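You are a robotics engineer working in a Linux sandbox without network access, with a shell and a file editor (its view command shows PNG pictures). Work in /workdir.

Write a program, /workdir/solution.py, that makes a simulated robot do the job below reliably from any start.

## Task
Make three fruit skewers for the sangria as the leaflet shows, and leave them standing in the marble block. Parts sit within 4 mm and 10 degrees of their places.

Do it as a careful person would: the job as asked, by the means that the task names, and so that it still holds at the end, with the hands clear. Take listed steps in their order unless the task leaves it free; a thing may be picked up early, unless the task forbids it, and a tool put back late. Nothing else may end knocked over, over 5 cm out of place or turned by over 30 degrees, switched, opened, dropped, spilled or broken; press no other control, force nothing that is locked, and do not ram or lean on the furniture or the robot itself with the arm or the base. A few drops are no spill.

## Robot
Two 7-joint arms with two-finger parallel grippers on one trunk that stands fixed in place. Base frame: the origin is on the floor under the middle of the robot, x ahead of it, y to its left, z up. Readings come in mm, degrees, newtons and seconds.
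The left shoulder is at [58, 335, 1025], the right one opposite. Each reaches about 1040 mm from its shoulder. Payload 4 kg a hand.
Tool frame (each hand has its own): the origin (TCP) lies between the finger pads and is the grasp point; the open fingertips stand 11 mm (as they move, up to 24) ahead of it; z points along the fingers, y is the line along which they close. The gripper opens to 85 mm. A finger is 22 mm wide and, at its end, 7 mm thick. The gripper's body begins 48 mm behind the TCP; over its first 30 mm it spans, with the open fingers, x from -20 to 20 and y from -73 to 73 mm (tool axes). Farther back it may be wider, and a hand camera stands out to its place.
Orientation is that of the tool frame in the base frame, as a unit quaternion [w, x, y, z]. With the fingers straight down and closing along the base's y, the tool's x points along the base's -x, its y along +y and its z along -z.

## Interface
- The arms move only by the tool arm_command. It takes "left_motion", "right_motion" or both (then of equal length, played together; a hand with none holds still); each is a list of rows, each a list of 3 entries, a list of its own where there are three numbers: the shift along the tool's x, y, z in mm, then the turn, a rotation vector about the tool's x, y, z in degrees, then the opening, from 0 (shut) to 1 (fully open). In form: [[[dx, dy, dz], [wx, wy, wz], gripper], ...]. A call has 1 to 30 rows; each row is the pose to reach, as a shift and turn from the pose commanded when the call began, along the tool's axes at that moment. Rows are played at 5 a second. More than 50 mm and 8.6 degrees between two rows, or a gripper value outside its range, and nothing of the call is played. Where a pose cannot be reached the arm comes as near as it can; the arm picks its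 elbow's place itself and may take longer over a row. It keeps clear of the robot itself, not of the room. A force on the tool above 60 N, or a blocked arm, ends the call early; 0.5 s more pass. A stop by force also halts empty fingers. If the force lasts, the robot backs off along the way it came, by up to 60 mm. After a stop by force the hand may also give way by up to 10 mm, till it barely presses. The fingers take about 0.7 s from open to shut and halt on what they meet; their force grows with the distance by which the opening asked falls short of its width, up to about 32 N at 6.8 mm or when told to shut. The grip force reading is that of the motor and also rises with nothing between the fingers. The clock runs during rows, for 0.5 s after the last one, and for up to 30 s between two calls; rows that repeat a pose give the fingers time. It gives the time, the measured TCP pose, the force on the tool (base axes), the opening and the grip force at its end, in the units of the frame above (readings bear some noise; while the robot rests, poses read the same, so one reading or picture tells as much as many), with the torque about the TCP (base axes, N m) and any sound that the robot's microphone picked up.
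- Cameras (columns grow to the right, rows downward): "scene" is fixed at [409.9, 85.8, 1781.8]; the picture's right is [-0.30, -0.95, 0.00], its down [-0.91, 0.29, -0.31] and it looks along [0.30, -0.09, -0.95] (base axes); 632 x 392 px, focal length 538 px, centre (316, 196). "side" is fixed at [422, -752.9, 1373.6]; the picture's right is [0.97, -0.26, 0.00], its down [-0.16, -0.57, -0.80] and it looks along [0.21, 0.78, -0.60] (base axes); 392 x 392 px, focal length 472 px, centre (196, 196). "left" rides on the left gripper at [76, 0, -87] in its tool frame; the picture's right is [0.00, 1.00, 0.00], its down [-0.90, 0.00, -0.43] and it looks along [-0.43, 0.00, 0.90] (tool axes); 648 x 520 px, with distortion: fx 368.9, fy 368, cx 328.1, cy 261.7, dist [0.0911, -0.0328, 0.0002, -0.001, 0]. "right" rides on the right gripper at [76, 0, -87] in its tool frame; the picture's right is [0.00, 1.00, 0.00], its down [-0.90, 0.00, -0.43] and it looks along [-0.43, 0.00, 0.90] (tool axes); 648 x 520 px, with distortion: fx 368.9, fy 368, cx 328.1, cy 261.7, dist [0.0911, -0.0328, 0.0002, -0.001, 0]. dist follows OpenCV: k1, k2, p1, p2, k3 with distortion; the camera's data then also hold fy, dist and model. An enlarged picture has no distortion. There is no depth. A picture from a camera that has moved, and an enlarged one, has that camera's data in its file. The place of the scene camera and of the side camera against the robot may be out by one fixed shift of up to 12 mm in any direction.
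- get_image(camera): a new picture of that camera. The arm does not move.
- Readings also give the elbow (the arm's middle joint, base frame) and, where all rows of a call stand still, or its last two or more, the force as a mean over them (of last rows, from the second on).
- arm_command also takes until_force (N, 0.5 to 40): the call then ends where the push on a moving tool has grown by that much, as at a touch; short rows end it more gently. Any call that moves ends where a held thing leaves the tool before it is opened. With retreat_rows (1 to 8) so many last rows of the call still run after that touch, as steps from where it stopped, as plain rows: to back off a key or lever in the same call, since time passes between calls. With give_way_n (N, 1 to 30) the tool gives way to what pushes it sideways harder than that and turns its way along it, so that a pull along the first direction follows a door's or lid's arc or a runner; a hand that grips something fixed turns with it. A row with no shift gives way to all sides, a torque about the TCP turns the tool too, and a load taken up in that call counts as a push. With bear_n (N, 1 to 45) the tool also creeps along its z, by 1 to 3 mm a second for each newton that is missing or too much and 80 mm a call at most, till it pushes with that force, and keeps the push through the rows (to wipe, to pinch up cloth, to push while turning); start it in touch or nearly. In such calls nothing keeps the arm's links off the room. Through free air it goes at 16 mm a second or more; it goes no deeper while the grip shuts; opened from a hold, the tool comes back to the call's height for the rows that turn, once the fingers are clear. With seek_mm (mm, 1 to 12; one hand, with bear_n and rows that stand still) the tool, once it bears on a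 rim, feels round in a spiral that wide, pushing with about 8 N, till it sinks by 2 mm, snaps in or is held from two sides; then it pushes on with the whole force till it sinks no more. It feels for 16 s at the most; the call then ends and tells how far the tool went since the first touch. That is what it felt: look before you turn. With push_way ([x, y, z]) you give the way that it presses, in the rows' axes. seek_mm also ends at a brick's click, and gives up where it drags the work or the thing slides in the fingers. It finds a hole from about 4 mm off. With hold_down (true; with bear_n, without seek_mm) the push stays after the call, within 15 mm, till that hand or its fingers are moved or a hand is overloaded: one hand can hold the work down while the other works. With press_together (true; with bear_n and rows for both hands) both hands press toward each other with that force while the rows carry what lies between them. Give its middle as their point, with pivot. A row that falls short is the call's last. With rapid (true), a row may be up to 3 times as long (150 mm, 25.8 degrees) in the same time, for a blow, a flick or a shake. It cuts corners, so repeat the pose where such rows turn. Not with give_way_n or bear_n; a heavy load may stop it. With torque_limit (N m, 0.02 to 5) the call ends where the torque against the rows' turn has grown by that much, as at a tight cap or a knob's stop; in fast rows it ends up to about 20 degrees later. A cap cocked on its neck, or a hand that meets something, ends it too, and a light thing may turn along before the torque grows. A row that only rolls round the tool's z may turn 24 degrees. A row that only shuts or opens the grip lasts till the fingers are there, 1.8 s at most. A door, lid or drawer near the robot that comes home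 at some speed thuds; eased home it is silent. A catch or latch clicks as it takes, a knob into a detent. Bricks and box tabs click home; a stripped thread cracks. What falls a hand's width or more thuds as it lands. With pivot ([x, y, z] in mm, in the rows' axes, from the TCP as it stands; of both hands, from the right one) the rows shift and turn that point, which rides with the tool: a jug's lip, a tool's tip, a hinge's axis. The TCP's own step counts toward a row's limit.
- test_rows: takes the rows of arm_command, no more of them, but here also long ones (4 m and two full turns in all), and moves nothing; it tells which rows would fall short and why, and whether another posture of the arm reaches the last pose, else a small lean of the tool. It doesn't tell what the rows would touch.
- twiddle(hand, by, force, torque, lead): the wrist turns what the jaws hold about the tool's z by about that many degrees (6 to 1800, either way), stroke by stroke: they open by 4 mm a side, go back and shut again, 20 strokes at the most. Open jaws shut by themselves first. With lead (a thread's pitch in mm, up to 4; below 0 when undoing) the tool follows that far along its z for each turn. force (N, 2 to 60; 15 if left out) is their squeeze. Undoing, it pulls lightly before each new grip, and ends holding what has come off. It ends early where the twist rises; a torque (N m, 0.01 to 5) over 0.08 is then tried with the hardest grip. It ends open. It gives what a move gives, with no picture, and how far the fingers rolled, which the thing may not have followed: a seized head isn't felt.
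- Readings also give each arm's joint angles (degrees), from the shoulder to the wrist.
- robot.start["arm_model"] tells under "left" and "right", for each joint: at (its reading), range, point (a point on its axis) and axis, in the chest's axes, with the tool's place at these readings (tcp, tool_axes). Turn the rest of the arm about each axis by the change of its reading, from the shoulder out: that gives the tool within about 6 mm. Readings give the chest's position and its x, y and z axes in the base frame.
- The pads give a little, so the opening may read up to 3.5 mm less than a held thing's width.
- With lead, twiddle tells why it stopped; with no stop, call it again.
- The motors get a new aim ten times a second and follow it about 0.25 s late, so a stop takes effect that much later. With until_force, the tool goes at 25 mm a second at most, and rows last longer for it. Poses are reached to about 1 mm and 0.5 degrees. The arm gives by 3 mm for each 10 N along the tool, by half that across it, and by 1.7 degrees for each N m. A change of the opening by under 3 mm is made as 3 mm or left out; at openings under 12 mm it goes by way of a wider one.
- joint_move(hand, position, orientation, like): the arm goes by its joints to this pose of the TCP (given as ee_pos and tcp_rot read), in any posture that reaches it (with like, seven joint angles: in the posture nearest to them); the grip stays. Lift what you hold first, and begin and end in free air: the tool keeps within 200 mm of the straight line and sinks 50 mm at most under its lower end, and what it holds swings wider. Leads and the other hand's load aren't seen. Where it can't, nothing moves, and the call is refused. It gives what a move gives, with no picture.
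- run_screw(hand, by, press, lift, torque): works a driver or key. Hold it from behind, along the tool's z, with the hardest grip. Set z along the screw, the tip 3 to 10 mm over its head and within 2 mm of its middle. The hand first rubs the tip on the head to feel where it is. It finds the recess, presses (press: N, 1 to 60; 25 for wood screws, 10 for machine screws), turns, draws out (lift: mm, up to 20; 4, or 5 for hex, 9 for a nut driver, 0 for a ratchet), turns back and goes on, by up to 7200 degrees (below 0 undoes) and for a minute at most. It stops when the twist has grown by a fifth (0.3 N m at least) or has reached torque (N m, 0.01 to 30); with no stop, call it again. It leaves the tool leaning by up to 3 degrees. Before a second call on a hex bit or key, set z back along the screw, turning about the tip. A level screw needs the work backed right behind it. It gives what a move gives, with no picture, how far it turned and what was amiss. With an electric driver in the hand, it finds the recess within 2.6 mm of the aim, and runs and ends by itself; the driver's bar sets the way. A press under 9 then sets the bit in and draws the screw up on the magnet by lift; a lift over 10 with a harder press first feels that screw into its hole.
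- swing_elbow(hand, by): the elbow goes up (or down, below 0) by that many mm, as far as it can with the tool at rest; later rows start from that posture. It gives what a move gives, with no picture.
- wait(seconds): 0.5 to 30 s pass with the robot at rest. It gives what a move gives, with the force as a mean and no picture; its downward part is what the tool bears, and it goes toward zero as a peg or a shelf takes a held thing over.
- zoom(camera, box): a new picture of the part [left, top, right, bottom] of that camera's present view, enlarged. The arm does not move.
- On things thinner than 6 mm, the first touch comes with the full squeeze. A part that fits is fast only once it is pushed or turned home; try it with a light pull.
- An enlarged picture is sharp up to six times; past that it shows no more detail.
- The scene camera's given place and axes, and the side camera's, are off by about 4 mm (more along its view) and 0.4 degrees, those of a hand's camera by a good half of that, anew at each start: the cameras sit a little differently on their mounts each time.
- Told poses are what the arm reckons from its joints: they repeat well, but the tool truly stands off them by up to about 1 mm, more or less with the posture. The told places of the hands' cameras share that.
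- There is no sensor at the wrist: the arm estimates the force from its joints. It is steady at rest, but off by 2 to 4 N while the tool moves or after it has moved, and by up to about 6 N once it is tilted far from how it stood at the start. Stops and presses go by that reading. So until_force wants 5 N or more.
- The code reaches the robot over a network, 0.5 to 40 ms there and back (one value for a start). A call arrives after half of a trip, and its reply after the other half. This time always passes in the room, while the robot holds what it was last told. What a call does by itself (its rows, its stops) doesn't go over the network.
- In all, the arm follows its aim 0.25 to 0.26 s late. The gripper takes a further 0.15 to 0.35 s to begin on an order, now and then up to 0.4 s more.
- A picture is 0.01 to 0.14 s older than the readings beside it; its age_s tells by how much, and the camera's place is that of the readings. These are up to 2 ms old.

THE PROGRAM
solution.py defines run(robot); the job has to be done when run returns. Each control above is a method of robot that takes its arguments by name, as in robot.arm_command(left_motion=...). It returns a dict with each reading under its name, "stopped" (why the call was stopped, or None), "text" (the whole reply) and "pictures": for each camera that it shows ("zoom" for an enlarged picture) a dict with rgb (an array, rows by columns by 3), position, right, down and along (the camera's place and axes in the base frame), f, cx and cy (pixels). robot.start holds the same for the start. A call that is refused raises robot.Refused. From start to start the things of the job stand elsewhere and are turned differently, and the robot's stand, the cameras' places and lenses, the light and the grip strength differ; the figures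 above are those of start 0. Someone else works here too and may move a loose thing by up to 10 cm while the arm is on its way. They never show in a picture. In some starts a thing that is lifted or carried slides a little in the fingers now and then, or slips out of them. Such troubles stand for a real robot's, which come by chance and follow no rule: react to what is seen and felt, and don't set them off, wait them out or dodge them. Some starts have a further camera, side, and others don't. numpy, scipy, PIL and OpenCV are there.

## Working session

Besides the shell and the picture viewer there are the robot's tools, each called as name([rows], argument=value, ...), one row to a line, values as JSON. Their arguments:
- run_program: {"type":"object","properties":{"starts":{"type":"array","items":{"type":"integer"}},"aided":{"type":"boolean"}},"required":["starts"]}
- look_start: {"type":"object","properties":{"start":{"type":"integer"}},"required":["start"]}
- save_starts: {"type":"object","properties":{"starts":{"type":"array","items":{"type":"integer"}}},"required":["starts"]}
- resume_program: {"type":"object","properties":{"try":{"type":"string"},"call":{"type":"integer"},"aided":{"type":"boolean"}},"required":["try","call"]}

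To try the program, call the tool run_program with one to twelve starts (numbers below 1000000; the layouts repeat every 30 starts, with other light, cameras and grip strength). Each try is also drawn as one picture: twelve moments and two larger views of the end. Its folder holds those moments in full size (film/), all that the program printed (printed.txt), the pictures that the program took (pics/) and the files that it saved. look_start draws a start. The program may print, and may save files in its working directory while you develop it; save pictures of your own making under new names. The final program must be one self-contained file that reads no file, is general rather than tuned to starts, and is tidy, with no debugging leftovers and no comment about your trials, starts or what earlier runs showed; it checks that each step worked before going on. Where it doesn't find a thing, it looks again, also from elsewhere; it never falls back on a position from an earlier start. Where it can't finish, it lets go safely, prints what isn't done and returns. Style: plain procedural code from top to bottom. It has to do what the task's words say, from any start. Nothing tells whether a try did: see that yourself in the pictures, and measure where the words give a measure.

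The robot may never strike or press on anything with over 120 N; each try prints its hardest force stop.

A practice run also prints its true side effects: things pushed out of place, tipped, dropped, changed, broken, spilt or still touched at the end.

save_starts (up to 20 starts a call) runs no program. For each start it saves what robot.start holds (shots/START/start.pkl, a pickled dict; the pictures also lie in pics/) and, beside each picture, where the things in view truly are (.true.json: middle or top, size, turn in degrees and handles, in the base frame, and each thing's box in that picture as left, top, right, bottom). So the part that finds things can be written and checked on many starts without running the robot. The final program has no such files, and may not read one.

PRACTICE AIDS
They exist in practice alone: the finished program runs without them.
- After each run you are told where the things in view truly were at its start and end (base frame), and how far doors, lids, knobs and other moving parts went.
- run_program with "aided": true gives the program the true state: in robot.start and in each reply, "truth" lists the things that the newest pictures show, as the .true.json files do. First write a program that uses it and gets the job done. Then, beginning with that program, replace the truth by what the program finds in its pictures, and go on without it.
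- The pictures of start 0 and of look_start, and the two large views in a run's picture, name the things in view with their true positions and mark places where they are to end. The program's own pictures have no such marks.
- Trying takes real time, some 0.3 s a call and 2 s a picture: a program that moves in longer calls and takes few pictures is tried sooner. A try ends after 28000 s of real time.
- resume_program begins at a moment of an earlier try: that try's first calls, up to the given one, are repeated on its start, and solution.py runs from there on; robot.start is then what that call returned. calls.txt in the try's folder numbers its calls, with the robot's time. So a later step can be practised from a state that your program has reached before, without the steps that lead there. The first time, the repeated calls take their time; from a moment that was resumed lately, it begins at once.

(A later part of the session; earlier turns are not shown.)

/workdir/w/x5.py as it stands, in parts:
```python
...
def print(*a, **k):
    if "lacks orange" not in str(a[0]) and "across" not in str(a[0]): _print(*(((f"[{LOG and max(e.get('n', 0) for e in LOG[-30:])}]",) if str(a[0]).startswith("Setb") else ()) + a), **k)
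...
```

run_program(starts=[1013,2003,3020,4104,5125,6207,7321,8403,9517,10638,11762,12869], aided=false)

```text
start 1013: the program ran to its end; ended at 774 s after 469 calls; force stops 0; side effects: none; picture: runs/030_start1013/film.png
truly, at the start (base frame, mm): marble block middle [742.0, -10.0, 759.0], turned -91.0 degrees; bamboo skewer middle [573.0, 16.0, 748.0], turned 85.0 degrees; orange wheel middle [775.0, -263.0, 755.0], turned 41.0 degrees; melon ball middle [591.0, 294.0, 761.0], turned 157.0 degrees; lemon wheel middle [762.0, 299.0, 755.0], turned -14.0 degrees; cored strawberry middle [604.0, -359.0, 764.0], turned -110.0 degrees; bamboo skewer middle [640.0, -21.0, 748.0], turned -86.0 degrees; orange wheel middle [599.0, -263.0, 755.0], turned -10.0 degrees; melon ball middle [674.0, 298.0, 761.0], turned -37.0 degrees; lemon wheel middle [679.0, 200.0, 755.0], turned -79.0 degrees; cored strawberry middle [596.0, 201.0, 764.0], turned 137.0 degrees; bamboo skewer middle [679.0, -1.0, 748.0], turned 90.0 degrees; orange wheel middle [689.0, -358.0, 755.0], turned -25.0 degrees; melon ball middle [765.0, 206.0, 761.0], turned 110.0 degrees; lemon wheel middle [690.0, -267.0, 755.0], turned 79.0 degrees; cored strawberry middle [774.0, -364.0, 764.0], turned -114.0 degrees
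truly, at the end (base frame, mm): marble block middle [742.0, -10.0, 759.0], turned -91.0 degrees; bamboo skewer middle [742.0, -11.0, 840.0], turned -1.0 degrees; orange wheel middle [741.0, -11.0, 824.0], turned -12.0 degrees; melon ball middle [741.0, -10.0, 842.0], turned -160.0 degrees; lemon wheel middle [744.0, 68.0, 861.0], turned 44.0 degrees; cored strawberry middle [742.0, -10.0, 882.0], turned -162.0 degrees; bamboo skewer middle [743.0, 68.0, 840.0], turned -1.0 degrees; orange wheel middle [742.0, 68.0, 824.0], turned -59.0 degrees; melon ball middle [742.0, 68.0, 842.0], turned 14.0 degrees; lemon wheel middle [742.0, -11.0, 861.0], turned -16.0 degrees; cored strawberry middle [743.0, 68.0, 882.0], turned -173.0 degrees; bamboo skewer middle [741.0, -88.0, 840.0], turned -2.0 degrees; orange wheel middle [741.0, -89.0, 824.0], turned -76.0 degrees; melon ball middle [741.0, -88.0, 842.0], turned 160.0 degrees; lemon wheel middle [741.0, -88.0, 861.0], turned 27.0 degrees; cored strawberry middle [741.0, -88.0, 882.0], turned -165.0 degrees
Skewer 1 is done.
Skewer 2 is done.
Skewer 3 is done.

start 2003: the program ran to its end; ended at 794 s after 482 calls; force stops 0; side effects: none; picture: runs/030_start2003/film.png
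truly, at the start (base frame, mm): marble block middle [742.0, -10.0, 759.0], turned -91.0 degrees; bamboo skewer middle [573.0, 16.0, 748.0], turned 85.0 degrees; orange wheel middle [775.0, -263.0, 755.0], turned 41.0 degrees; melon ball middle [591.0, 294.0, 761.0], turned 157.0 degrees; lemon wheel middle [762.0, 299.0, 755.0], turned -14.0 degrees; cored strawberry middle [604.0, -359.0, 764.0], turned -110.0 degrees; bamboo skewer middle [640.0, -21.0, 748.0], turned -86.0 degrees; orange wheel middle [599.0, -263.0, 755.0], turned -10.0 degrees; melon ball middle [674.0, 298.0, 761.0], turned -37.0 degrees; lemon wheel middle [679.0, 200.0, 755.0], turned -79.0 degrees; cored strawberry middle [596.0, 201.0, 764.0], turned 137.0 degrees; bamboo skewer middle [679.0, -1.0, 748.0], turned 90.0 degrees; orange wheel middle [689.0, -358.0, 755.0], turned -25.0 degrees; melon ball middle [765.0, 206.0, 761.0], turned 110.0 degrees; lemon wheel middle [690.0, -267.0, 755.0], turned 79.0 degrees; cored strawberry middle [774.0, -364.0, 764.0], turned -114.0 degrees
truly, at the end (base frame, mm): marble block middle [742.0, -10.0, 759.0], turned -91.0 degrees; bamboo skewer middle [743.0, -10.0, 840.0], turned -1.0 degrees; orange wheel middle [743.0, 67.0, 824.0], turned -11.0 degrees; melon ball middle [742.0, -10.0, 842.0], turned -153.0 degrees; lemon wheel middle [743.0, 68.0, 861.0], turned 35.0 degrees; cored strawberry middle [742.0, -11.0, 882.0], turned -161.0 degrees; bamboo skewer middle [743.0, 68.0, 840.0], turned -1.0 degrees; orange wheel middle [743.0, -10.0, 824.0], turned -58.0 degrees; melon ball middle [742.0, 68.0, 842.0], turned 13.0 degrees; lemon wheel middle [742.0, -10.0, 861.0], turned -30.0 degrees; cored strawberry middle [744.0, 68.0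, 882.0], turned -174.0 degrees; bamboo skewer middle [742.0, -88.0, 840.0], turned -1.0 degrees; orange wheel middle [742.0, -89.0, 824.0], turned -75.0 degrees; melon ball middle [742.0, -89.0, 842.0], turned 159.0 degrees; lemon wheel middle [742.0, -88.0, 861.0], turned 27.0 degrees; cored strawberry middle [742.0, -89.0, 882.0], turned -164.0 degrees
Skewer 1 is done.
Skewer 2 is done.
Skewer 3 is done.

start 3020: the program ran to its end; ended at 737 s after 458 calls; force stops 0; side effects: none; picture: runs/030_start3020/film.png
truly, at the start (base frame, mm): marble block middle [778.0, -19.0, 759.0], turned -92.0 degrees; bamboo skewer middle [598.0, 37.0, 748.0], turned 91.0 degrees; orange wheel middle [775.0, -216.0, 755.0], turned 39.0 degrees; melon ball middle [604.0, 354.0, 761.0], turned 156.0 degrees; lemon wheel middle [776.0, 354.0, 755.0], turned -15.0 degrees; cored strawberry middle [602.0, -309.0, 764.0], turned -111.0 degrees; bamboo skewer middle [639.0, -21.0, 748.0], turned -95.0 degrees; orange wheel middle [599.0, -213.0, 755.0], turned -11.0 degrees; melon ball middle [687.0, 356.0, 761.0], turned -39.0 degrees; lemon wheel middle [690.0, 258.0, 755.0], turned -81.0 degrees; cored strawberry middle [606.0, 261.0, 764.0], turned 135.0 degrees; bamboo skewer middle [692.0, -33.0, 748.0], turned 82.0 degrees; orange wheel middle [687.0, -309.0, 755.0], turned -26.0 degrees; melon ball middle [776.0, 261.0, 761.0], turned 108.0 degrees; lemon wheel middle [690.0, -219.0, 755.0], turned 77.0 degrees; cored strawberry middle [772.0, -317.0, 764.0], turned -116.0 degrees
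truly, at the end (base frame, mm): marble block middle [778.0, -19.0, 759.0], turned -92.0 degrees; bamboo skewer middle [775.0, -97.0, 840.0], turned -2.0 degrees; orange wheel middle [778.0, -19.0, 824.0], turned -13.0 degrees; melon ball middle [778.0, -20.0, 842.0], turned -157.0 degrees; lemon wheel middle [781.0, 59.0, 861.0], turned 34.0 degrees; cored strawberry middle [779.0, -19.0, 882.0], turned -163.0 degrees; bamboo skewer middle [779.0, -19.0, 840.0], turned -2.0 degrees; orange wheel middle [780.0, 59.0, 824.0], turned -62.0 degrees; melon ball middle [780.0, 60.0, 842.0], turned 11.0 degrees; lemon wheel middle [779.0, -19.0, 861.0], turned -32.0 degrees; cored strawberry middle [780.0, 59.0, 882.0], turned -176.0 degrees; bamboo skewer middle [781.0, 59.0, 840.0], turned -1.0 degrees; orange wheel middle [776.0, -97.0, 824.0], turned -77.0 degrees; melon ball middle [776.0, -97.0, 842.0], turned 157.0 degrees; lemon wheel middle [775.0, -96.0, 861.0], turned 25.0 degrees; cored strawberry middle [775.0, -97.0, 882.0], turned -166.0 degrees
Skewer 1 is done.
Skewer 2 is done.
Skewer 3 is done.

start 4104: the program ran to its end; ended at 737 s after 457 calls; force stops 0; side effects: none; picture: runs/030_start4104/film.png
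truly, at the start (base frame, mm): marble block middle [773.0, -1.0, 759.0], turned -92.0 degrees; bamboo skewer middle [592.0, 59.0, 748.0], turned 88.0 degrees; orange wheel middle [762.0, -217.0, 755.0], turned 51.0 degrees; melon ball middle [600.0, 349.0, 761.0], turned 156.0 degrees; lemon wheel middle [772.0, 352.0, 755.0], turned -14.0 degrees; cored strawberry middle [610.0, -341.0, 764.0], turned -100.0 degrees; bamboo skewer middle [640.0, 16.0, 748.0], turned -93.0 degrees; orange wheel middle [589.0, -247.0, 755.0], turned 0.0 degrees; melon ball middle [684.0, 352.0, 761.0], turned -38.0 degrees; lemon wheel middle [687.0, 254.0, 755.0], turned -80.0 degrees; cored strawberry middle [604.0, 256.0, 764.0], turned 136.0 degrees; bamboo skewer middle [685.0, -24.0, 748.0], turned 96.0 degrees; orange wheel middle [694.0, -325.0, 755.0], turned -15.0 degrees; melon ball middle [773.0, 259.0, 761.0], turned 109.0 degrees; lemon wheel middle [679.0, -236.0, 755.0], turned 88.0 degrees; cored strawberry middle [778.0, -317.0, 764.0], turned -105.0 degrees
truly, at the end (base frame, mm): marble block middle [773.0, -1.0, 759.0], turned -92.0 degrees; bamboo skewer middle [770.0, -79.0, 840.0], turned -2.0 degrees; orange wheel middle [775.0, 79.0, 824.0], turned -2.0 degrees; melon ball middle [774.0, 0.0, 842.0], turned -156.0 degrees; lemon wheel middle [776.0, 78.0, 861.0], turned 33.0 degrees; cored strawberry middle [770.0, -79.0, 882.0], turned -157.0 degrees; bamboo skewer middle [773.0, 0.0, 840.0], turned -2.0 degrees; orange wheel middle [774.0, 0.0, 824.0], turned -53.0 degrees; melon ball middle [775.0, 78.0, 842.0], turned 11.0 degrees; lemon wheel middle [774.0, 0.0, 861.0], turned -32.0 degrees; cored strawberry middle [775.0, 77.0, 882.0], turned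 -176.0 degrees; bamboo skewer middle [776.0, 78.0, 840.0], turned -2.0 degrees; orange wheel middle [771.0, -79.0, 824.0], turned -67.0 degrees; melon ball middle [770.0, -80.0, 842.0], turned 156.0 degrees; lemon wheel middle [770.0, -79.0, 861.0], turned 37.0 degrees; cored strawberry middle [774.0, 0.0, 882.0], turned -158.0 degrees
Skewer 1 is done.
Skewer 2 is done.
Skewer 3 is done.

start 5125: the program ran to its end; ended at 1022 s after 604 calls; force stops 0; side effects: none; picture: runs/030_start5125/film.png
truly, at the start (base frame, mm): marble block middle [763.0, -7.0, 759.0], turned -82.0 degrees; bamboo skewer middle [570.0, 47.0, 748.0], turned 94.0 degrees; orange wheel middle [770.0, -206.0, 755.0], turned 48.0 degrees; melon ball middle [598.0, 320.0, 761.0], turned 152.0 degrees; lemon wheel middle [769.0, 309.0, 755.0], turned -19.0 degrees; cored strawberry middle [613.0, -323.0, 764.0], turned -102.0 degrees; bamboo skewer middle [639.0, -12.0, 748.0], turned -96.0 degrees; orange wheel middle [596.0, -228.0, 755.0], turned -2.0 degrees; melon ball middle [681.0, 316.0, 761.0], turned -42.0 degrees; lemon wheel middle [677.0, 218.0, 755.0], turned -85.0 degrees; cored strawberry middle [594.0, 227.0, 764.0], turned 132.0 degrees; bamboo skewer middle [683.0, -17.0, 748.0], turned 89.0 degrees; orange wheel middle [697.0, -311.0, 755.0], turned -18.0 degrees; melon ball middle [764.0, 216.0, 761.0], turned 104.0 degrees; lemon wheel middle [686.0, -221.0, 755.0], turned 86.0 degrees; cored strawberry middle [782.0, -306.0, 764.0], turned -107.0 degrees
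truly, at the end (base frame, mm): marble block middle [763.0, -7.0, 759.0], turned -82.0 degrees; bamboo skewer middle [774.0, -85.0, 840.0], turned 8.0 degrees; orange wheel middle [773.0, -85.0, 824.0], turned 86.0 degrees; melon ball middle [773.0, -85.0, 842.0], turned 37.0 degrees; lemon wheel middle [751.0, 69.0, 861.0], turned 39.0 degrees; cored strawberry middle [774.0, -84.0, 882.0], turned -144.0 degrees; bamboo skewer middle [762.0, -8.0, 840.0], turned 8.0 degrees; orange wheel middle [751.0, 69.0, 824.0], turned -45.0 degrees; melon ball middle [750.0, 70.0, 842.0], turned 17.0 degrees; lemon wheel middle [763.0, -9.0, 861.0], turned -27.0 degrees; cored strawberry middle [752.0, 69.0, 882.0], turned -170.0 degrees; bamboo skewer middle [751.0, 69.0, 840.0], turned 8.0 degrees; orange wheel middle [762.0, -8.0, 824.0], turned -59.0 degrees; melon ball middle [762.0, -8.0, 842.0], turned 170.0 degrees; lemon wheel middle [774.0, -85.0, 861.0], turned 44.0 degrees; cored strawberry middle [762.0, -8.0, 882.0], turned -149.0 degrees
Setback with the orange for socket 1: the orange slipped out of the fingers.
Setback with the orange for socket 1: the orange slipped out of the fingers.
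Setback with the orange for socket 3: no loose orange is seen within reach.
Setback with the melon for socket 1: the melon slipped out of the fingers.
Skewer 1 is done.
Skewer 2 is done.
Skewer 3 is done.

start 6207: the program ran to its end; ended at 732 s after 459 calls; force stops 0; side effects: none; picture: runs/030_start6207/film.png
truly, at the start (base frame, mm): marble block middle [784.0, 12.0, 759.0], turned -93.0 degrees; bamboo skewer middle [572.0, -27.0, 748.0], turned 89.0 degrees; orange wheel middle [772.0, -230.0, 755.0], turned 36.0 degrees; melon ball middle [594.0, 309.0, 761.0], turned 157.0 degrees; lemon wheel middle [765.0, 313.0, 755.0], turned -14.0 degrees; cored strawberry middle [593.0, -311.0, 764.0], turned -115.0 degrees; bamboo skewer middle [617.0, 26.0, 748.0], turned -95.0 degrees; orange wheel middle [597.0, -215.0, 755.0], turned -15.0 degrees; melon ball middle [677.0, 312.0, 761.0], turned -37.0 degrees; lemon wheel middle [681.0, 214.0, 755.0], turned -80.0 degrees; cored strawberry middle [598.0, 216.0, 764.0], turned 137.0 degrees; bamboo skewer middle [665.0, 52.0, 748.0], turned 90.0 degrees; orange wheel middle [678.0, -317.0, 755.0], turned -30.0 degrees; melon ball middle [767.0, 220.0, 761.0], turned 109.0 degrees; lemon wheel middle [687.0, -226.0, 755.0], turned 73.0 degrees; cored strawberry middle [762.0, -331.0, 764.0], turned -119.0 degrees
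truly, at the end (base frame, mm): marble block middle [784.0, 12.0, 759.0], turned -93.0 degrees; bamboo skewer middle [781.0, -65.0, 840.0], turned -3.0 degrees; orange wheel middle [785.0, 13.0, 824.0], turned -19.0 degrees; melon ball middle [784.0, 12.0, 842.0], turned -157.0 degrees; lemon wheel middle [789.0, 91.0, 861.0], turned 33.0 degrees; cored strawberry middle [784.0, 11.0, 882.0], turned -167.0 degrees; bamboo skewer middle [784.0, 12.0, 840.0], turned -4.0 degrees; orange wheel middle [788.0, 90.0, 824.0], turned -67.0 degrees; melon ball middle [788.0, 90.0, 842.0], turned 11.0 degrees; lemon wheel middle [784.0, 12.0, 861.0], turned -33.0 degrees; cored strawberry middle [789.0, 91.0, 882.0], turned -176.0 degrees; bamboo skewer middle [789.0, 91.0, 840.0], turned -3.0 degrees; orange wheel middle [781.0, -65.0, 824.0], turned -83.0 degrees; melon ball middle [780.0, -65.0, 842.0], turned 157.0 degrees; lemon wheel middle [781.0, -64.0, 861.0], turned 20.0 degrees; cored strawberry middle [781.0, -65.0, 882.0], turned -172.0 degrees
Skewer 1 is done.
Skewer 2 is done.
Skewer 3 is done.

start 7321: the program ran to its end; ended at 764 s after 465 calls; force stops 0; side effects: none; picture: runs/030_start7321/film.png
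truly, at the start (base frame, mm): marble block middle [749.0, -27.0, 759.0], turned -89.0 degrees; bamboo skewer middle [584.0, -24.0, 748.0], turned 90.0 degrees; orange wheel middle [763.0, -249.0, 755.0], turned 39.0 degrees; melon ball middle [606.0, 301.0, 761.0], turned 151.0 degrees; lemon wheel middle [777.0, 289.0, 755.0], turned -19.0 degrees; cored strawberry middle [590.0, -341.0, 764.0], turned -111.0 degrees; bamboo skewer middle [631.0, 35.0, 748.0], turned -95.0 degrees; orange wheel middle [587.0, -245.0, 755.0], turned -11.0 degrees; melon ball middle [689.0, 297.0, 761.0], turned -43.0 degrees; lemon wheel middle [684.0, 198.0, 755.0], turned -85.0 degrees; cored strawberry middle [601.0, 208.0, 764.0], turned 131.0 degrees; bamboo skewer middle [681.0, 10.0, 748.0], turned 86.0 degrees; orange wheel middle [675.0, -342.0, 755.0], turned -26.0 degrees; melon ball middle [770.0, 196.0, 761.0], turned 104.0 degrees; lemon wheel middle [678.0, -251.0, 755.0], turned 77.0 degrees; cored strawberry middle [759.0, -350.0, 764.0], turned -116.0 degrees
truly, at the end (base frame, mm): marble block middle [749.0, -27.0, 759.0], turned -89.0 degrees; bamboo skewer middle [749.0, -27.0, 840.0], turned 1.0 degrees; orange wheel middle [749.0, -26.0, 824.0], turned -10.0 degrees; melon ball middle [747.0, 51.0, 842.0], turned -159.0 degrees; lemon wheel middle [747.0, 50.0, 861.0], turned 31.0 degrees; cored strawberry middle [750.0, -27.0, 882.0], turned -160.0 degrees; bamboo skewer middle [747.0, 51.0, 840.0], turned 1.0 degrees; orange wheel middle [746.0, 51.0, 824.0], turned -59.0 degrees; melon ball middle [748.0, -27.0, 842.0], turned 9.0 degrees; lemon wheel middle [749.0, -27.0, 861.0], turned -16.0 degrees; cored strawberry middle [747.0, 51.0, 882.0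], turned -177.0 degrees; bamboo skewer middle [750.0, -105.0, 840.0], turned 1.0 degrees; orange wheel middle [751.0, -104.0, 824.0], turned -75.0 degrees; melon ball middle [749.0, -105.0, 842.0], turned 162.0 degrees; lemon wheel middle [750.0, -105.0, 861.0], turned 20.0 degrees; cored strawberry middle [750.0, -105.0, 882.0], turned -164.0 degrees
Skewer 1 is done.
Skewer 2 is done.
Skewer 3 is done.

start 8403: the program ran to its end; ended at 825 s after 510 calls; force stops 0; side effects: none; picture: runs/030_start8403/film.png
truly, at the start (base frame, mm): marble block middle [782.0, -14.0, 759.0], turned -88.0 degrees; bamboo skewer middle [572.0, -17.0, 748.0], turned 103.0 degrees; orange wheel middle [763.0, -233.0, 755.0], turned 39.0 degrees; melon ball middle [605.0, 326.0, 761.0], turned 157.0 degrees; lemon wheel middle [777.0, 330.0, 755.0], turned -14.0 degrees; cored strawberry middle [589.0, -323.0, 764.0], turned -111.0 degrees; bamboo skewer middle [635.0, -43.0, 748.0], turned -92.0 degrees; orange wheel middle [588.0, -227.0, 755.0], turned -12.0 degrees; melon ball middle [689.0, 329.0, 761.0], turned -37.0 degrees; lemon wheel middle [693.0, 231.0, 755.0], turned -80.0 degrees; cored strawberry middle [610.0, 233.0, 764.0], turned 137.0 degrees; bamboo skewer middle [711.0, 48.0, 748.0], turned 91.0 degrees; orange wheel middle [674.0, -325.0, 755.0], turned -27.0 degrees; melon ball middle [779.0, 237.0, 761.0], turned 109.0 degrees; lemon wheel middle [678.0, -234.0, 755.0], turned 77.0 degrees; cored strawberry middle [759.0, -334.0, 764.0], turned -116.0 degrees
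truly, at the end (base frame, mm): marble block middle [782.0, -14.0, 759.0], turned -88.0 degrees; bamboo skewer middle [781.0, -14.0, 840.0], turned 1.0 degrees; orange wheel middle [781.0, -14.0, 824.0], turned -11.0 degrees; melon ball middle [780.0, -14.0, 842.0], turned -152.0 degrees; lemon wheel middle [782.0, -14.0, 861.0], turned 87.0 degrees; cored strawberry middle [781.0, -14.0, 882.0], turned -161.0 degrees; bamboo skewer middle [780.0, 65.0, 840.0], turned 2.0 degrees; orange wheel middle [779.0, 65.0, 824.0], turned -59.0 degrees; melon ball middle [779.0, 65.0, 842.0], turned 15.0 degrees; lemon wheel middle [780.0, 64.0, 861.0], turned -28.0 degrees; cored strawberry middle [780.0, 65.0, 882.0], turned -172.0 degrees; bamboo skewer middle [783.0, -92.0, 840.0], turned 2.0 degrees; orange wheel middle [784.0, -91.0, 824.0], turned -75.0 degrees; melon ball middle [783.0, -92.0, 842.0], turned 162.0 degrees; lemon wheel middle [783.0, -91.0, 861.0], turned 28.0 degrees; cored strawberry middle [784.0, -92.0, 882.0], turned -163.0 degrees
Setback with the lemon for socket 1: the lemon slipped out of the fingers.
Skewer 1 is done.
Skewer 2 is done.
Skewer 3 is done.

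start 9517: the program ran to its end; ended at 908 s after 564 calls; force stops 0; side effects: none; picture: runs/030_start9517/film.png
truly, at the start (base frame, mm): marble block middle [771.0, 3.0, 759.0], turned -89.0 degrees; bamboo skewer middle [575.0, 53.0, 748.0], turned 90.0 degrees; orange wheel middle [772.0, -233.0, 755.0], turned 34.0 degrees; melon ball middle [606.0, 317.0, 761.0], turned 155.0 degrees; lemon wheel middle [778.0, 315.0, 755.0], turned -16.0 degrees; cored strawberry middle [591.0, -309.0, 764.0], turned -116.0 degrees; bamboo skewer middle [637.0, 21.0, 748.0], turned -89.0 degrees; orange wheel middle [598.0, -213.0, 755.0], turned -17.0 degrees; melon ball middle [690.0, 318.0, 761.0], turned -39.0 degrees; lemon wheel middle [691.0, 219.0, 755.0], turned -82.0 degrees; cored strawberry middle [608.0, 224.0, 764.0], turned 135.0 degrees; bamboo skewer middle [686.0, 1.0, 748.0], turned 88.0 degrees; orange wheel middle [676.0, -317.0, 755.0], turned -32.0 degrees; melon ball middle [777.0, 222.0, 761.0], turned 107.0 degrees; lemon wheel middle [687.0, -227.0, 755.0], turned 72.0 degrees; cored strawberry middle [759.0, -334.0, 764.0], turned -121.0 degrees
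truly, at the end (base frame, mm): marble block middle [771.0, 3.0, 759.0], turned -89.0 degrees; bamboo skewer middle [773.0, -75.0, 840.0], turned 1.0 degrees; orange wheel middle [772.0, 3.0, 824.0], turned 43.0 degrees; melon ball middle [771.0, 3.0, 842.0], turned -159.0 degrees; lemon wheel middle [769.0, 82.0, 861.0], turned 35.0 degrees; cored strawberry middle [772.0, 3.0, 882.0], turned -164.0 degrees; bamboo skewer middle [771.0, 4.0, 840.0], turned 1.0 degrees; orange wheel middle [770.0, 81.0, 824.0], turned 8.0 degrees; melon ball middle [769.0, 81.0, 842.0], turned 13.0 degrees; lemon wheel middle [772.0, 3.0, 861.0], turned -31.0 degrees; cored strawberry middle [770.0, 82.0, 882.0], turned -174.0 degrees; bamboo skewer middle [770.0, 82.0, 840.0], turned 1.0 degrees; orange wheel middle [772.0, -75.0, 824.0], turned -81.0 degrees; melon ball middle [772.0, -75.0, 842.0], turned 159.0 degrees; lemon wheel middle [773.0, -75.0, 861.0], turned 20.0 degrees; cored strawberry middle [772.0, -75.0, 882.0], turned -169.0 degrees
Setback with the orange for socket 1: the orange slipped out of the fingers.
Setback with the orange for socket 2: the orange slipped out of the fingers.
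Setback with the lemon for socket 3: the lemon slipped out of the fingers.
Skewer 1 is done.
Skewer 2 is done.
Skewer 3 is done.

start 10638: the program ran to its end; ended at 769 s after 470 calls; force stops 0; side effects: none; picture: runs/030_start10638/film.png
truly, at the start (base frame, mm): marble block middle [775.0, -10.0, 759.0], turned -82.0 degrees; bamboo skewer middle [577.0, 63.0, 748.0], turned 99.0 degrees; orange wheel middle [762.0, -205.0, 755.0], turned 48.0 degrees; melon ball middle [588.0, 339.0, 761.0], turned 161.0 degrees; lemon wheel middle [759.0, 355.0, 755.0], turned -10.0 degrees; cored strawberry middle [604.0, -322.0, 764.0], turned -103.0 degrees; bamboo skewer middle [638.0, -5.0, 748.0], turned -91.0 degrees; orange wheel middle [588.0, -227.0, 755.0], turned -3.0 degrees; melon ball middle [671.0, 349.0, 761.0], turned -33.0 degrees; lemon wheel middle [682.0, 251.0, 755.0], turned -76.0 degrees; cored strawberry middle [599.0, 247.0, 764.0], turned 141.0 degrees; bamboo skewer middle [679.0, -43.0, 748.0], turned 86.0 degrees; orange wheel middle [689.0, -310.0, 755.0], turned -18.0 degrees; melon ball middle [767.0, 263.0, 761.0], turned 113.0 degrees; lemon wheel middle [678.0, -220.0, 755.0], turned 86.0 degrees; cored strawberry middle [774.0, -306.0, 764.0], turned -107.0 degrees
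truly, at the end (base frame, mm): marble block middle [775.0, -10.0, 759.0], turned -82.0 degrees; bamboo skewer middle [786.0, -87.0, 840.0], turned 8.0 degrees; orange wheel middle [764.0, 68.0, 824.0], turned 5.0 degrees; melon ball middle [775.0, -10.0, 842.0], turned -141.0 degrees; lemon wheel middle [764.0, 68.0, 861.0], turned 48.0 degrees; cored strawberry middle [786.0, -87.0, 882.0], turned -145.0 degrees; bamboo skewer middle [775.0, -10.0, 840.0], turned 8.0 degrees; orange wheel middle [775.0, -10.0, 824.0], turned -45.0 degrees; melon ball middle [764.0, 67.0, 842.0], turned 26.0 degrees; lemon wheel middle [774.0, -9.0, 861.0], turned -17.0 degrees; cored strawberry middle [764.0, 68.0, 882.0], turned -160.0 degrees; bamboo skewer middle [764.0, 68.0, 840.0], turned 8.0 degrees; orange wheel middle [785.0, -87.0, 824.0], turned -60.0 degrees; melon ball middle [786.0, -88.0, 842.0], turned 171.0 degrees; lemon wheel middle [787.0, -87.0, 861.0], turned 43.0 degrees; cored strawberry middle [776.0, -10.0, 882.0], turned -150.0 degrees
Skewer 1 is done.
Skewer 2 is done.
Skewer 3 is done.

start 11762: the program ran to its end; ended at 736 s after 458 calls; force stops 0; side effects: none; picture: runs/030_start11762/film.png
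truly, at the start (base frame, mm): marble block middle [761.0, -11.0, 759.0], turned -91.0 degrees; bamboo skewer middle [584.0, -47.0, 748.0], turned 94.0 degrees; orange wheel middle [776.0, -242.0, 755.0], turned 34.0 degrees; melon ball middle [583.0, 284.0, 761.0], turned 155.0 degrees; lemon wheel middle [755.0, 283.0, 755.0], turned -16.0 degrees; cored strawberry middle [595.0, -318.0, 764.0], turned -116.0 degrees; bamboo skewer middle [635.0, 24.0, 748.0], turned -82.0 degrees; orange wheel middle [601.0, -222.0, 755.0], turned -16.0 degrees; melon ball middle [667.0, 285.0, 761.0], turned -39.0 degrees; lemon wheel middle [668.0, 187.0, 755.0], turned -82.0 degrees; cored strawberry middle [585.0, 191.0, 764.0], turned 135.0 degrees; bamboo skewer middle [687.0, 13.0, 748.0], turned 86.0 degrees; orange wheel middle [680.0, -327.0, 755.0], turned -31.0 degrees; melon ball middle [754.0, 190.0, 761.0], turned 107.0 degrees; lemon wheel middle [691.0, -237.0, 755.0], turned 72.0 degrees; cored strawberry middle [764.0, -342.0, 764.0], turned -121.0 degrees
truly, at the end (base frame, mm): marble block middle [761.0, -11.0, 759.0], turned -91.0 degrees; bamboo skewer middle [760.0, -89.0, 840.0], turned -1.0 degrees; orange wheel middle [761.0, -10.0, 824.0], turned -17.0 degrees; melon ball middle [762.0, 67.0, 842.0], turned -157.0 degrees; lemon wheel middle [763.0, 67.0, 861.0], turned 33.0 degrees; cored strawberry middle [761.0, -11.0, 882.0], turned -166.0 degrees; bamboo skewer middle [761.0, -10.0, 840.0], turned -1.0 degrees; orange wheel middle [762.0, 69.0, 824.0], turned -67.0 degrees; melon ball middle [761.0, -11.0, 842.0], turned 11.0 degrees; lemon wheel middle [761.0, -10.0, 861.0], turned -33.0 degrees; cored strawberry middle [762.0, 67.0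, 882.0], turned -177.0 degrees; bamboo skewer middle [763.0, 67.0, 840.0], turned -1.0 degrees; orange wheel middle [760.0, -88.0, 824.0], turned -83.0 degrees; melon ball middle [760.0, -89.0, 842.0], turned 157.0 degrees; lemon wheel middle [760.0, -88.0, 861.0], turned 20.0 degrees; cored strawberry middle [760.0, -89.0, 882.0], turned -171.0 degrees
Skewer 1 is done.
Skewer 2 is done.
Skewer 3 is done.

start 12869: the program ran to its end; ended at 858 s after 516 calls; force stops 0; side effects: none; picture: runs/030_start12869/film.png
truly, at the start (base frame, mm): marble block middle [757.0, 3.0, 759.0], turned -97.0 degrees; bamboo skewer middle [557.0, -46.0, 748.0], turned 87.0 degrees; orange wheel middle [782.0, -265.0, 755.0], turned 41.0 degrees; melon ball middle [609.0, 329.0, 761.0], turned 153.0 degrees; lemon wheel middle [780.0, 322.0, 755.0], turned -18.0 degrees; cored strawberry middle [611.0, -361.0, 764.0], turned -110.0 degrees; bamboo skewer middle [620.0, 6.0, 748.0], turned -104.0 degrees; orange wheel middle [606.0, -265.0, 755.0], turned -10.0 degrees; melon ball middle [692.0, 327.0, 761.0], turned -41.0 degrees; lemon wheel middle [690.0, 229.0, 755.0], turned -84.0 degrees; cored strawberry middle [607.0, 236.0, 764.0], turned 133.0 degrees; bamboo skewer middle [675.0, 6.0, 748.0], turned 92.0 degrees; orange wheel middle [696.0, -360.0, 755.0], turned -25.0 degrees; melon ball middle [776.0, 229.0, 761.0], turned 105.0 degrees; lemon wheel middle [697.0, -269.0, 755.0], turned 79.0 degrees; cored strawberry middle [781.0, -366.0, 764.0], turned -114.0 degrees
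truly, at the end (base frame, mm): marble block middle [757.0, 3.0, 759.0], turned -97.0 degrees; bamboo skewer middle [757.0, 3.0, 840.0], turned -7.0 degrees; orange wheel middle [767.0, 81.0, 824.0], turned 10.0 degrees; melon ball middle [765.0, 80.0, 842.0], turned -165.0 degrees; lemon wheel middle [766.0, 80.0, 861.0], turned 25.0 degrees; cored strawberry middle [756.0, 3.0, 882.0], turned -167.0 degrees; bamboo skewer middle [748.0, -75.0, 840.0], turned -6.0 degrees; orange wheel middle [756.0, 3.0, 824.0], turned -66.0 degrees; melon ball middle [756.0, 2.0, 842.0], turned 2.0 degrees; lemon wheel middle [756.0, 3.0, 861.0], turned -40.0 degrees; cored strawberry middle [767.0, 80.0, 882.0], turned 176.0 degrees; bamboo skewer middle [766.0, 80.0, 840.0], turned -7.0 degrees; orange wheel middle [748.0, -74.0, 824.0], turned -82.0 degrees; melon ball middle [747.0, -74.0, 842.0], turned 149.0 degrees; lemon wheel middle [748.0, -74.0, 861.0], turned 20.0 degrees; cored strawberry middle [748.0, -74.0, 882.0], turned -171.0 degrees
Setback with the skewer for socket 3: no loose skewer is seen within reach.
Setback with the orange for socket 1: the orange slipped out of the fingers.
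Setback with the orange for socket 1: stopped in row 1 (right hand): the held thing left the tool; the commanded pose is now the measured one.
Skewer 1 is done.
Skewer 2 is done.
Skewer 3 is done.
```

```bash
cd /workdir; cmp solution.py w/main.py && cmp solution.py runs/030_start12869/solution.py && echo "tested file = solution.py"; python3 - <<'E'
import numpy as np, glob, json, cv2
D={
1013:"742 -10 -91|742 -11 741 -11 741 -10 744 68 742 -10 743 68 742 68 742 68 742 -11 743 68 741 -88 741 -89 741 -88 741 -88 741 -88",
2003:"742 -10 -91|743 -10 743 67 742 -10 743 68 742 -11 743 68 743 -10 742 68 742 -10 744 68 742 -88 742 -89 742 -89 742 -88 742 -89",
3020:"778 -19 -92|775 -97 778 -19 778 -20 781 59 779 -19 779 -19 780 59 780 60 779 -19 780 59 781 59 776 -97 776 -97 775 -96 775 -97",
4104:"773 -1 -92|770 -79 775 79 774 0 776 78 770 -79 773 0 774 0 775 78 774 0 775 77 776 78 771 -79 770 -80 770 -79 774 0",
5125:"763 -7 -82|774 -85 773 -85 773 -85 751 69 774 -84 762 -8 751 69 750 70 763 -9 752 69 751 69 762 -8 762 -8 774 -85 762 -8",
6207:"784 12 -93|781 -65 785 13 784 12 789 91 784 11 784 12 788 90 788 90 784 12 789 91 789 91 781 -65 780 -65 781 -64 781 -65",
7321:"749 -27 -89|749 -27 749 -26 747 51 747 50 750 -27 747 51 746 51 748 -27 749 -27 747 51 750 -105 751 -104 749 -105 750 -105 750 -105",
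8403:"782 -14 -88|781 -14 781 -14 780 -14 782 -14 781 -14 780 65 779 65 779 65 780 64 780 65 783 -92 784 -91 783 -92 783 -91 784 -92",
9517:"771 3 -89|773 -75 772 3 771 3 769 82 772 3 771 4 770 81 769 81 772 3 770 82 770 82 772 -75 772 -75 773 -75 772 -75",
10638:"775 -10 -82|786 -87 764 68 775 -10 764 68 786 -87 775 -10 775 -10 764 67 774 -9 764 68 764 68 785 -87 786 -88 787 -87 776 -10",
11762:"761 -11 -91|760 -89 761 -10 762 67 763 67 761 -11 761 -10 762 69 761 -11 761 -10 762 67 763 67 760 -88 760 -89 760 -88 760 -89",
12869:"757 3 -97|757 3 767 81 765 80 766 80 756 3 748 -75 756 3 756 2 756 3 767 80 766 80 748 -74 747 -74 748 -74 748 -74"}
ims=[]
for k,v in D.items():
    b,p=[np.array(x.split(),float) for x in v.split('|')]; p=p.reshape(15,2); a=np.radians(b[2])
    S=np.array([b[:2]+i*78*np.array([np.cos(a),np.sin(a)]) for i in(-1,0,1)])
    d=np.linalg.norm(p[:,None]-S,axis=2); full=len({(i%5,j) for i,j in enumerate(d.argmin(1))})==15
    print(k,'worst offset %.1f mm'%d.min(1).max(),'one of each per socket:',full)
    f=sorted(f for f in glob.glob(f'runs/030_start{k}/pics/*.png') if 'left' in f or 'right' in f)[-1]
    im=cv2.resize(cv2.imread(f)[:330],(500,255)); cv2.putText(im,str(k),(4,245),0,0.7,(0,255,255),2); ims.append(im)
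cv2.imwrite('w/o.png',np.vstack([np.hstack(ims[i:i+3]) for i in (0,3,6,9)]))
E
```

```text
tested file = solution.py
1013 worst offset 1.4 mm one of each per socket: True
2003 worst offset 1.7 mm one of each per socket: True
3020 worst offset 1.3 mm one of each per socket: True
4104 worst offset 2.2 mm one of each per socket: True
5125 worst offset 2.2 mm one of each per socket: True
6207 worst offset 2.2 mm one of each per socket: True
7321 worst offset 1.6 mm one of each per socket: True
8403 worst offset 2.0 mm one of each per socket: True
9517 worst offset 1.2 mm one of each per socket: True
10638 worst offset 1.4 mm one of each per socket: True
11762 worst offset 2.0 mm one of each per socket: True
12869 worst offset 1.6 mm one of each per socket: True
```

View /workdir/w/o.png

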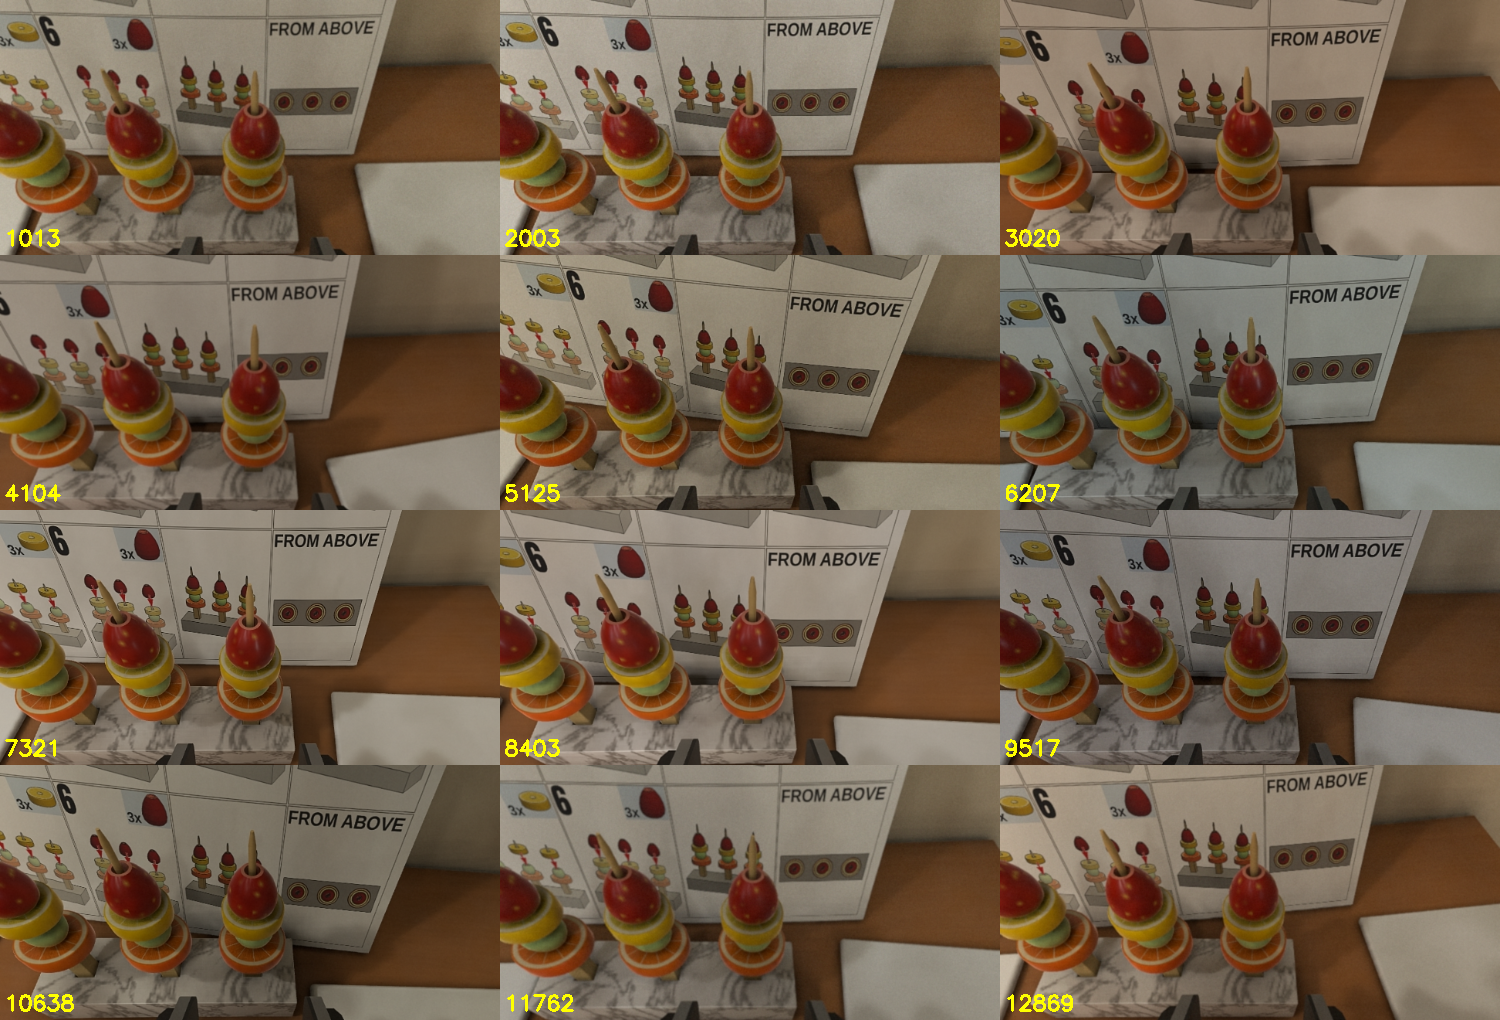

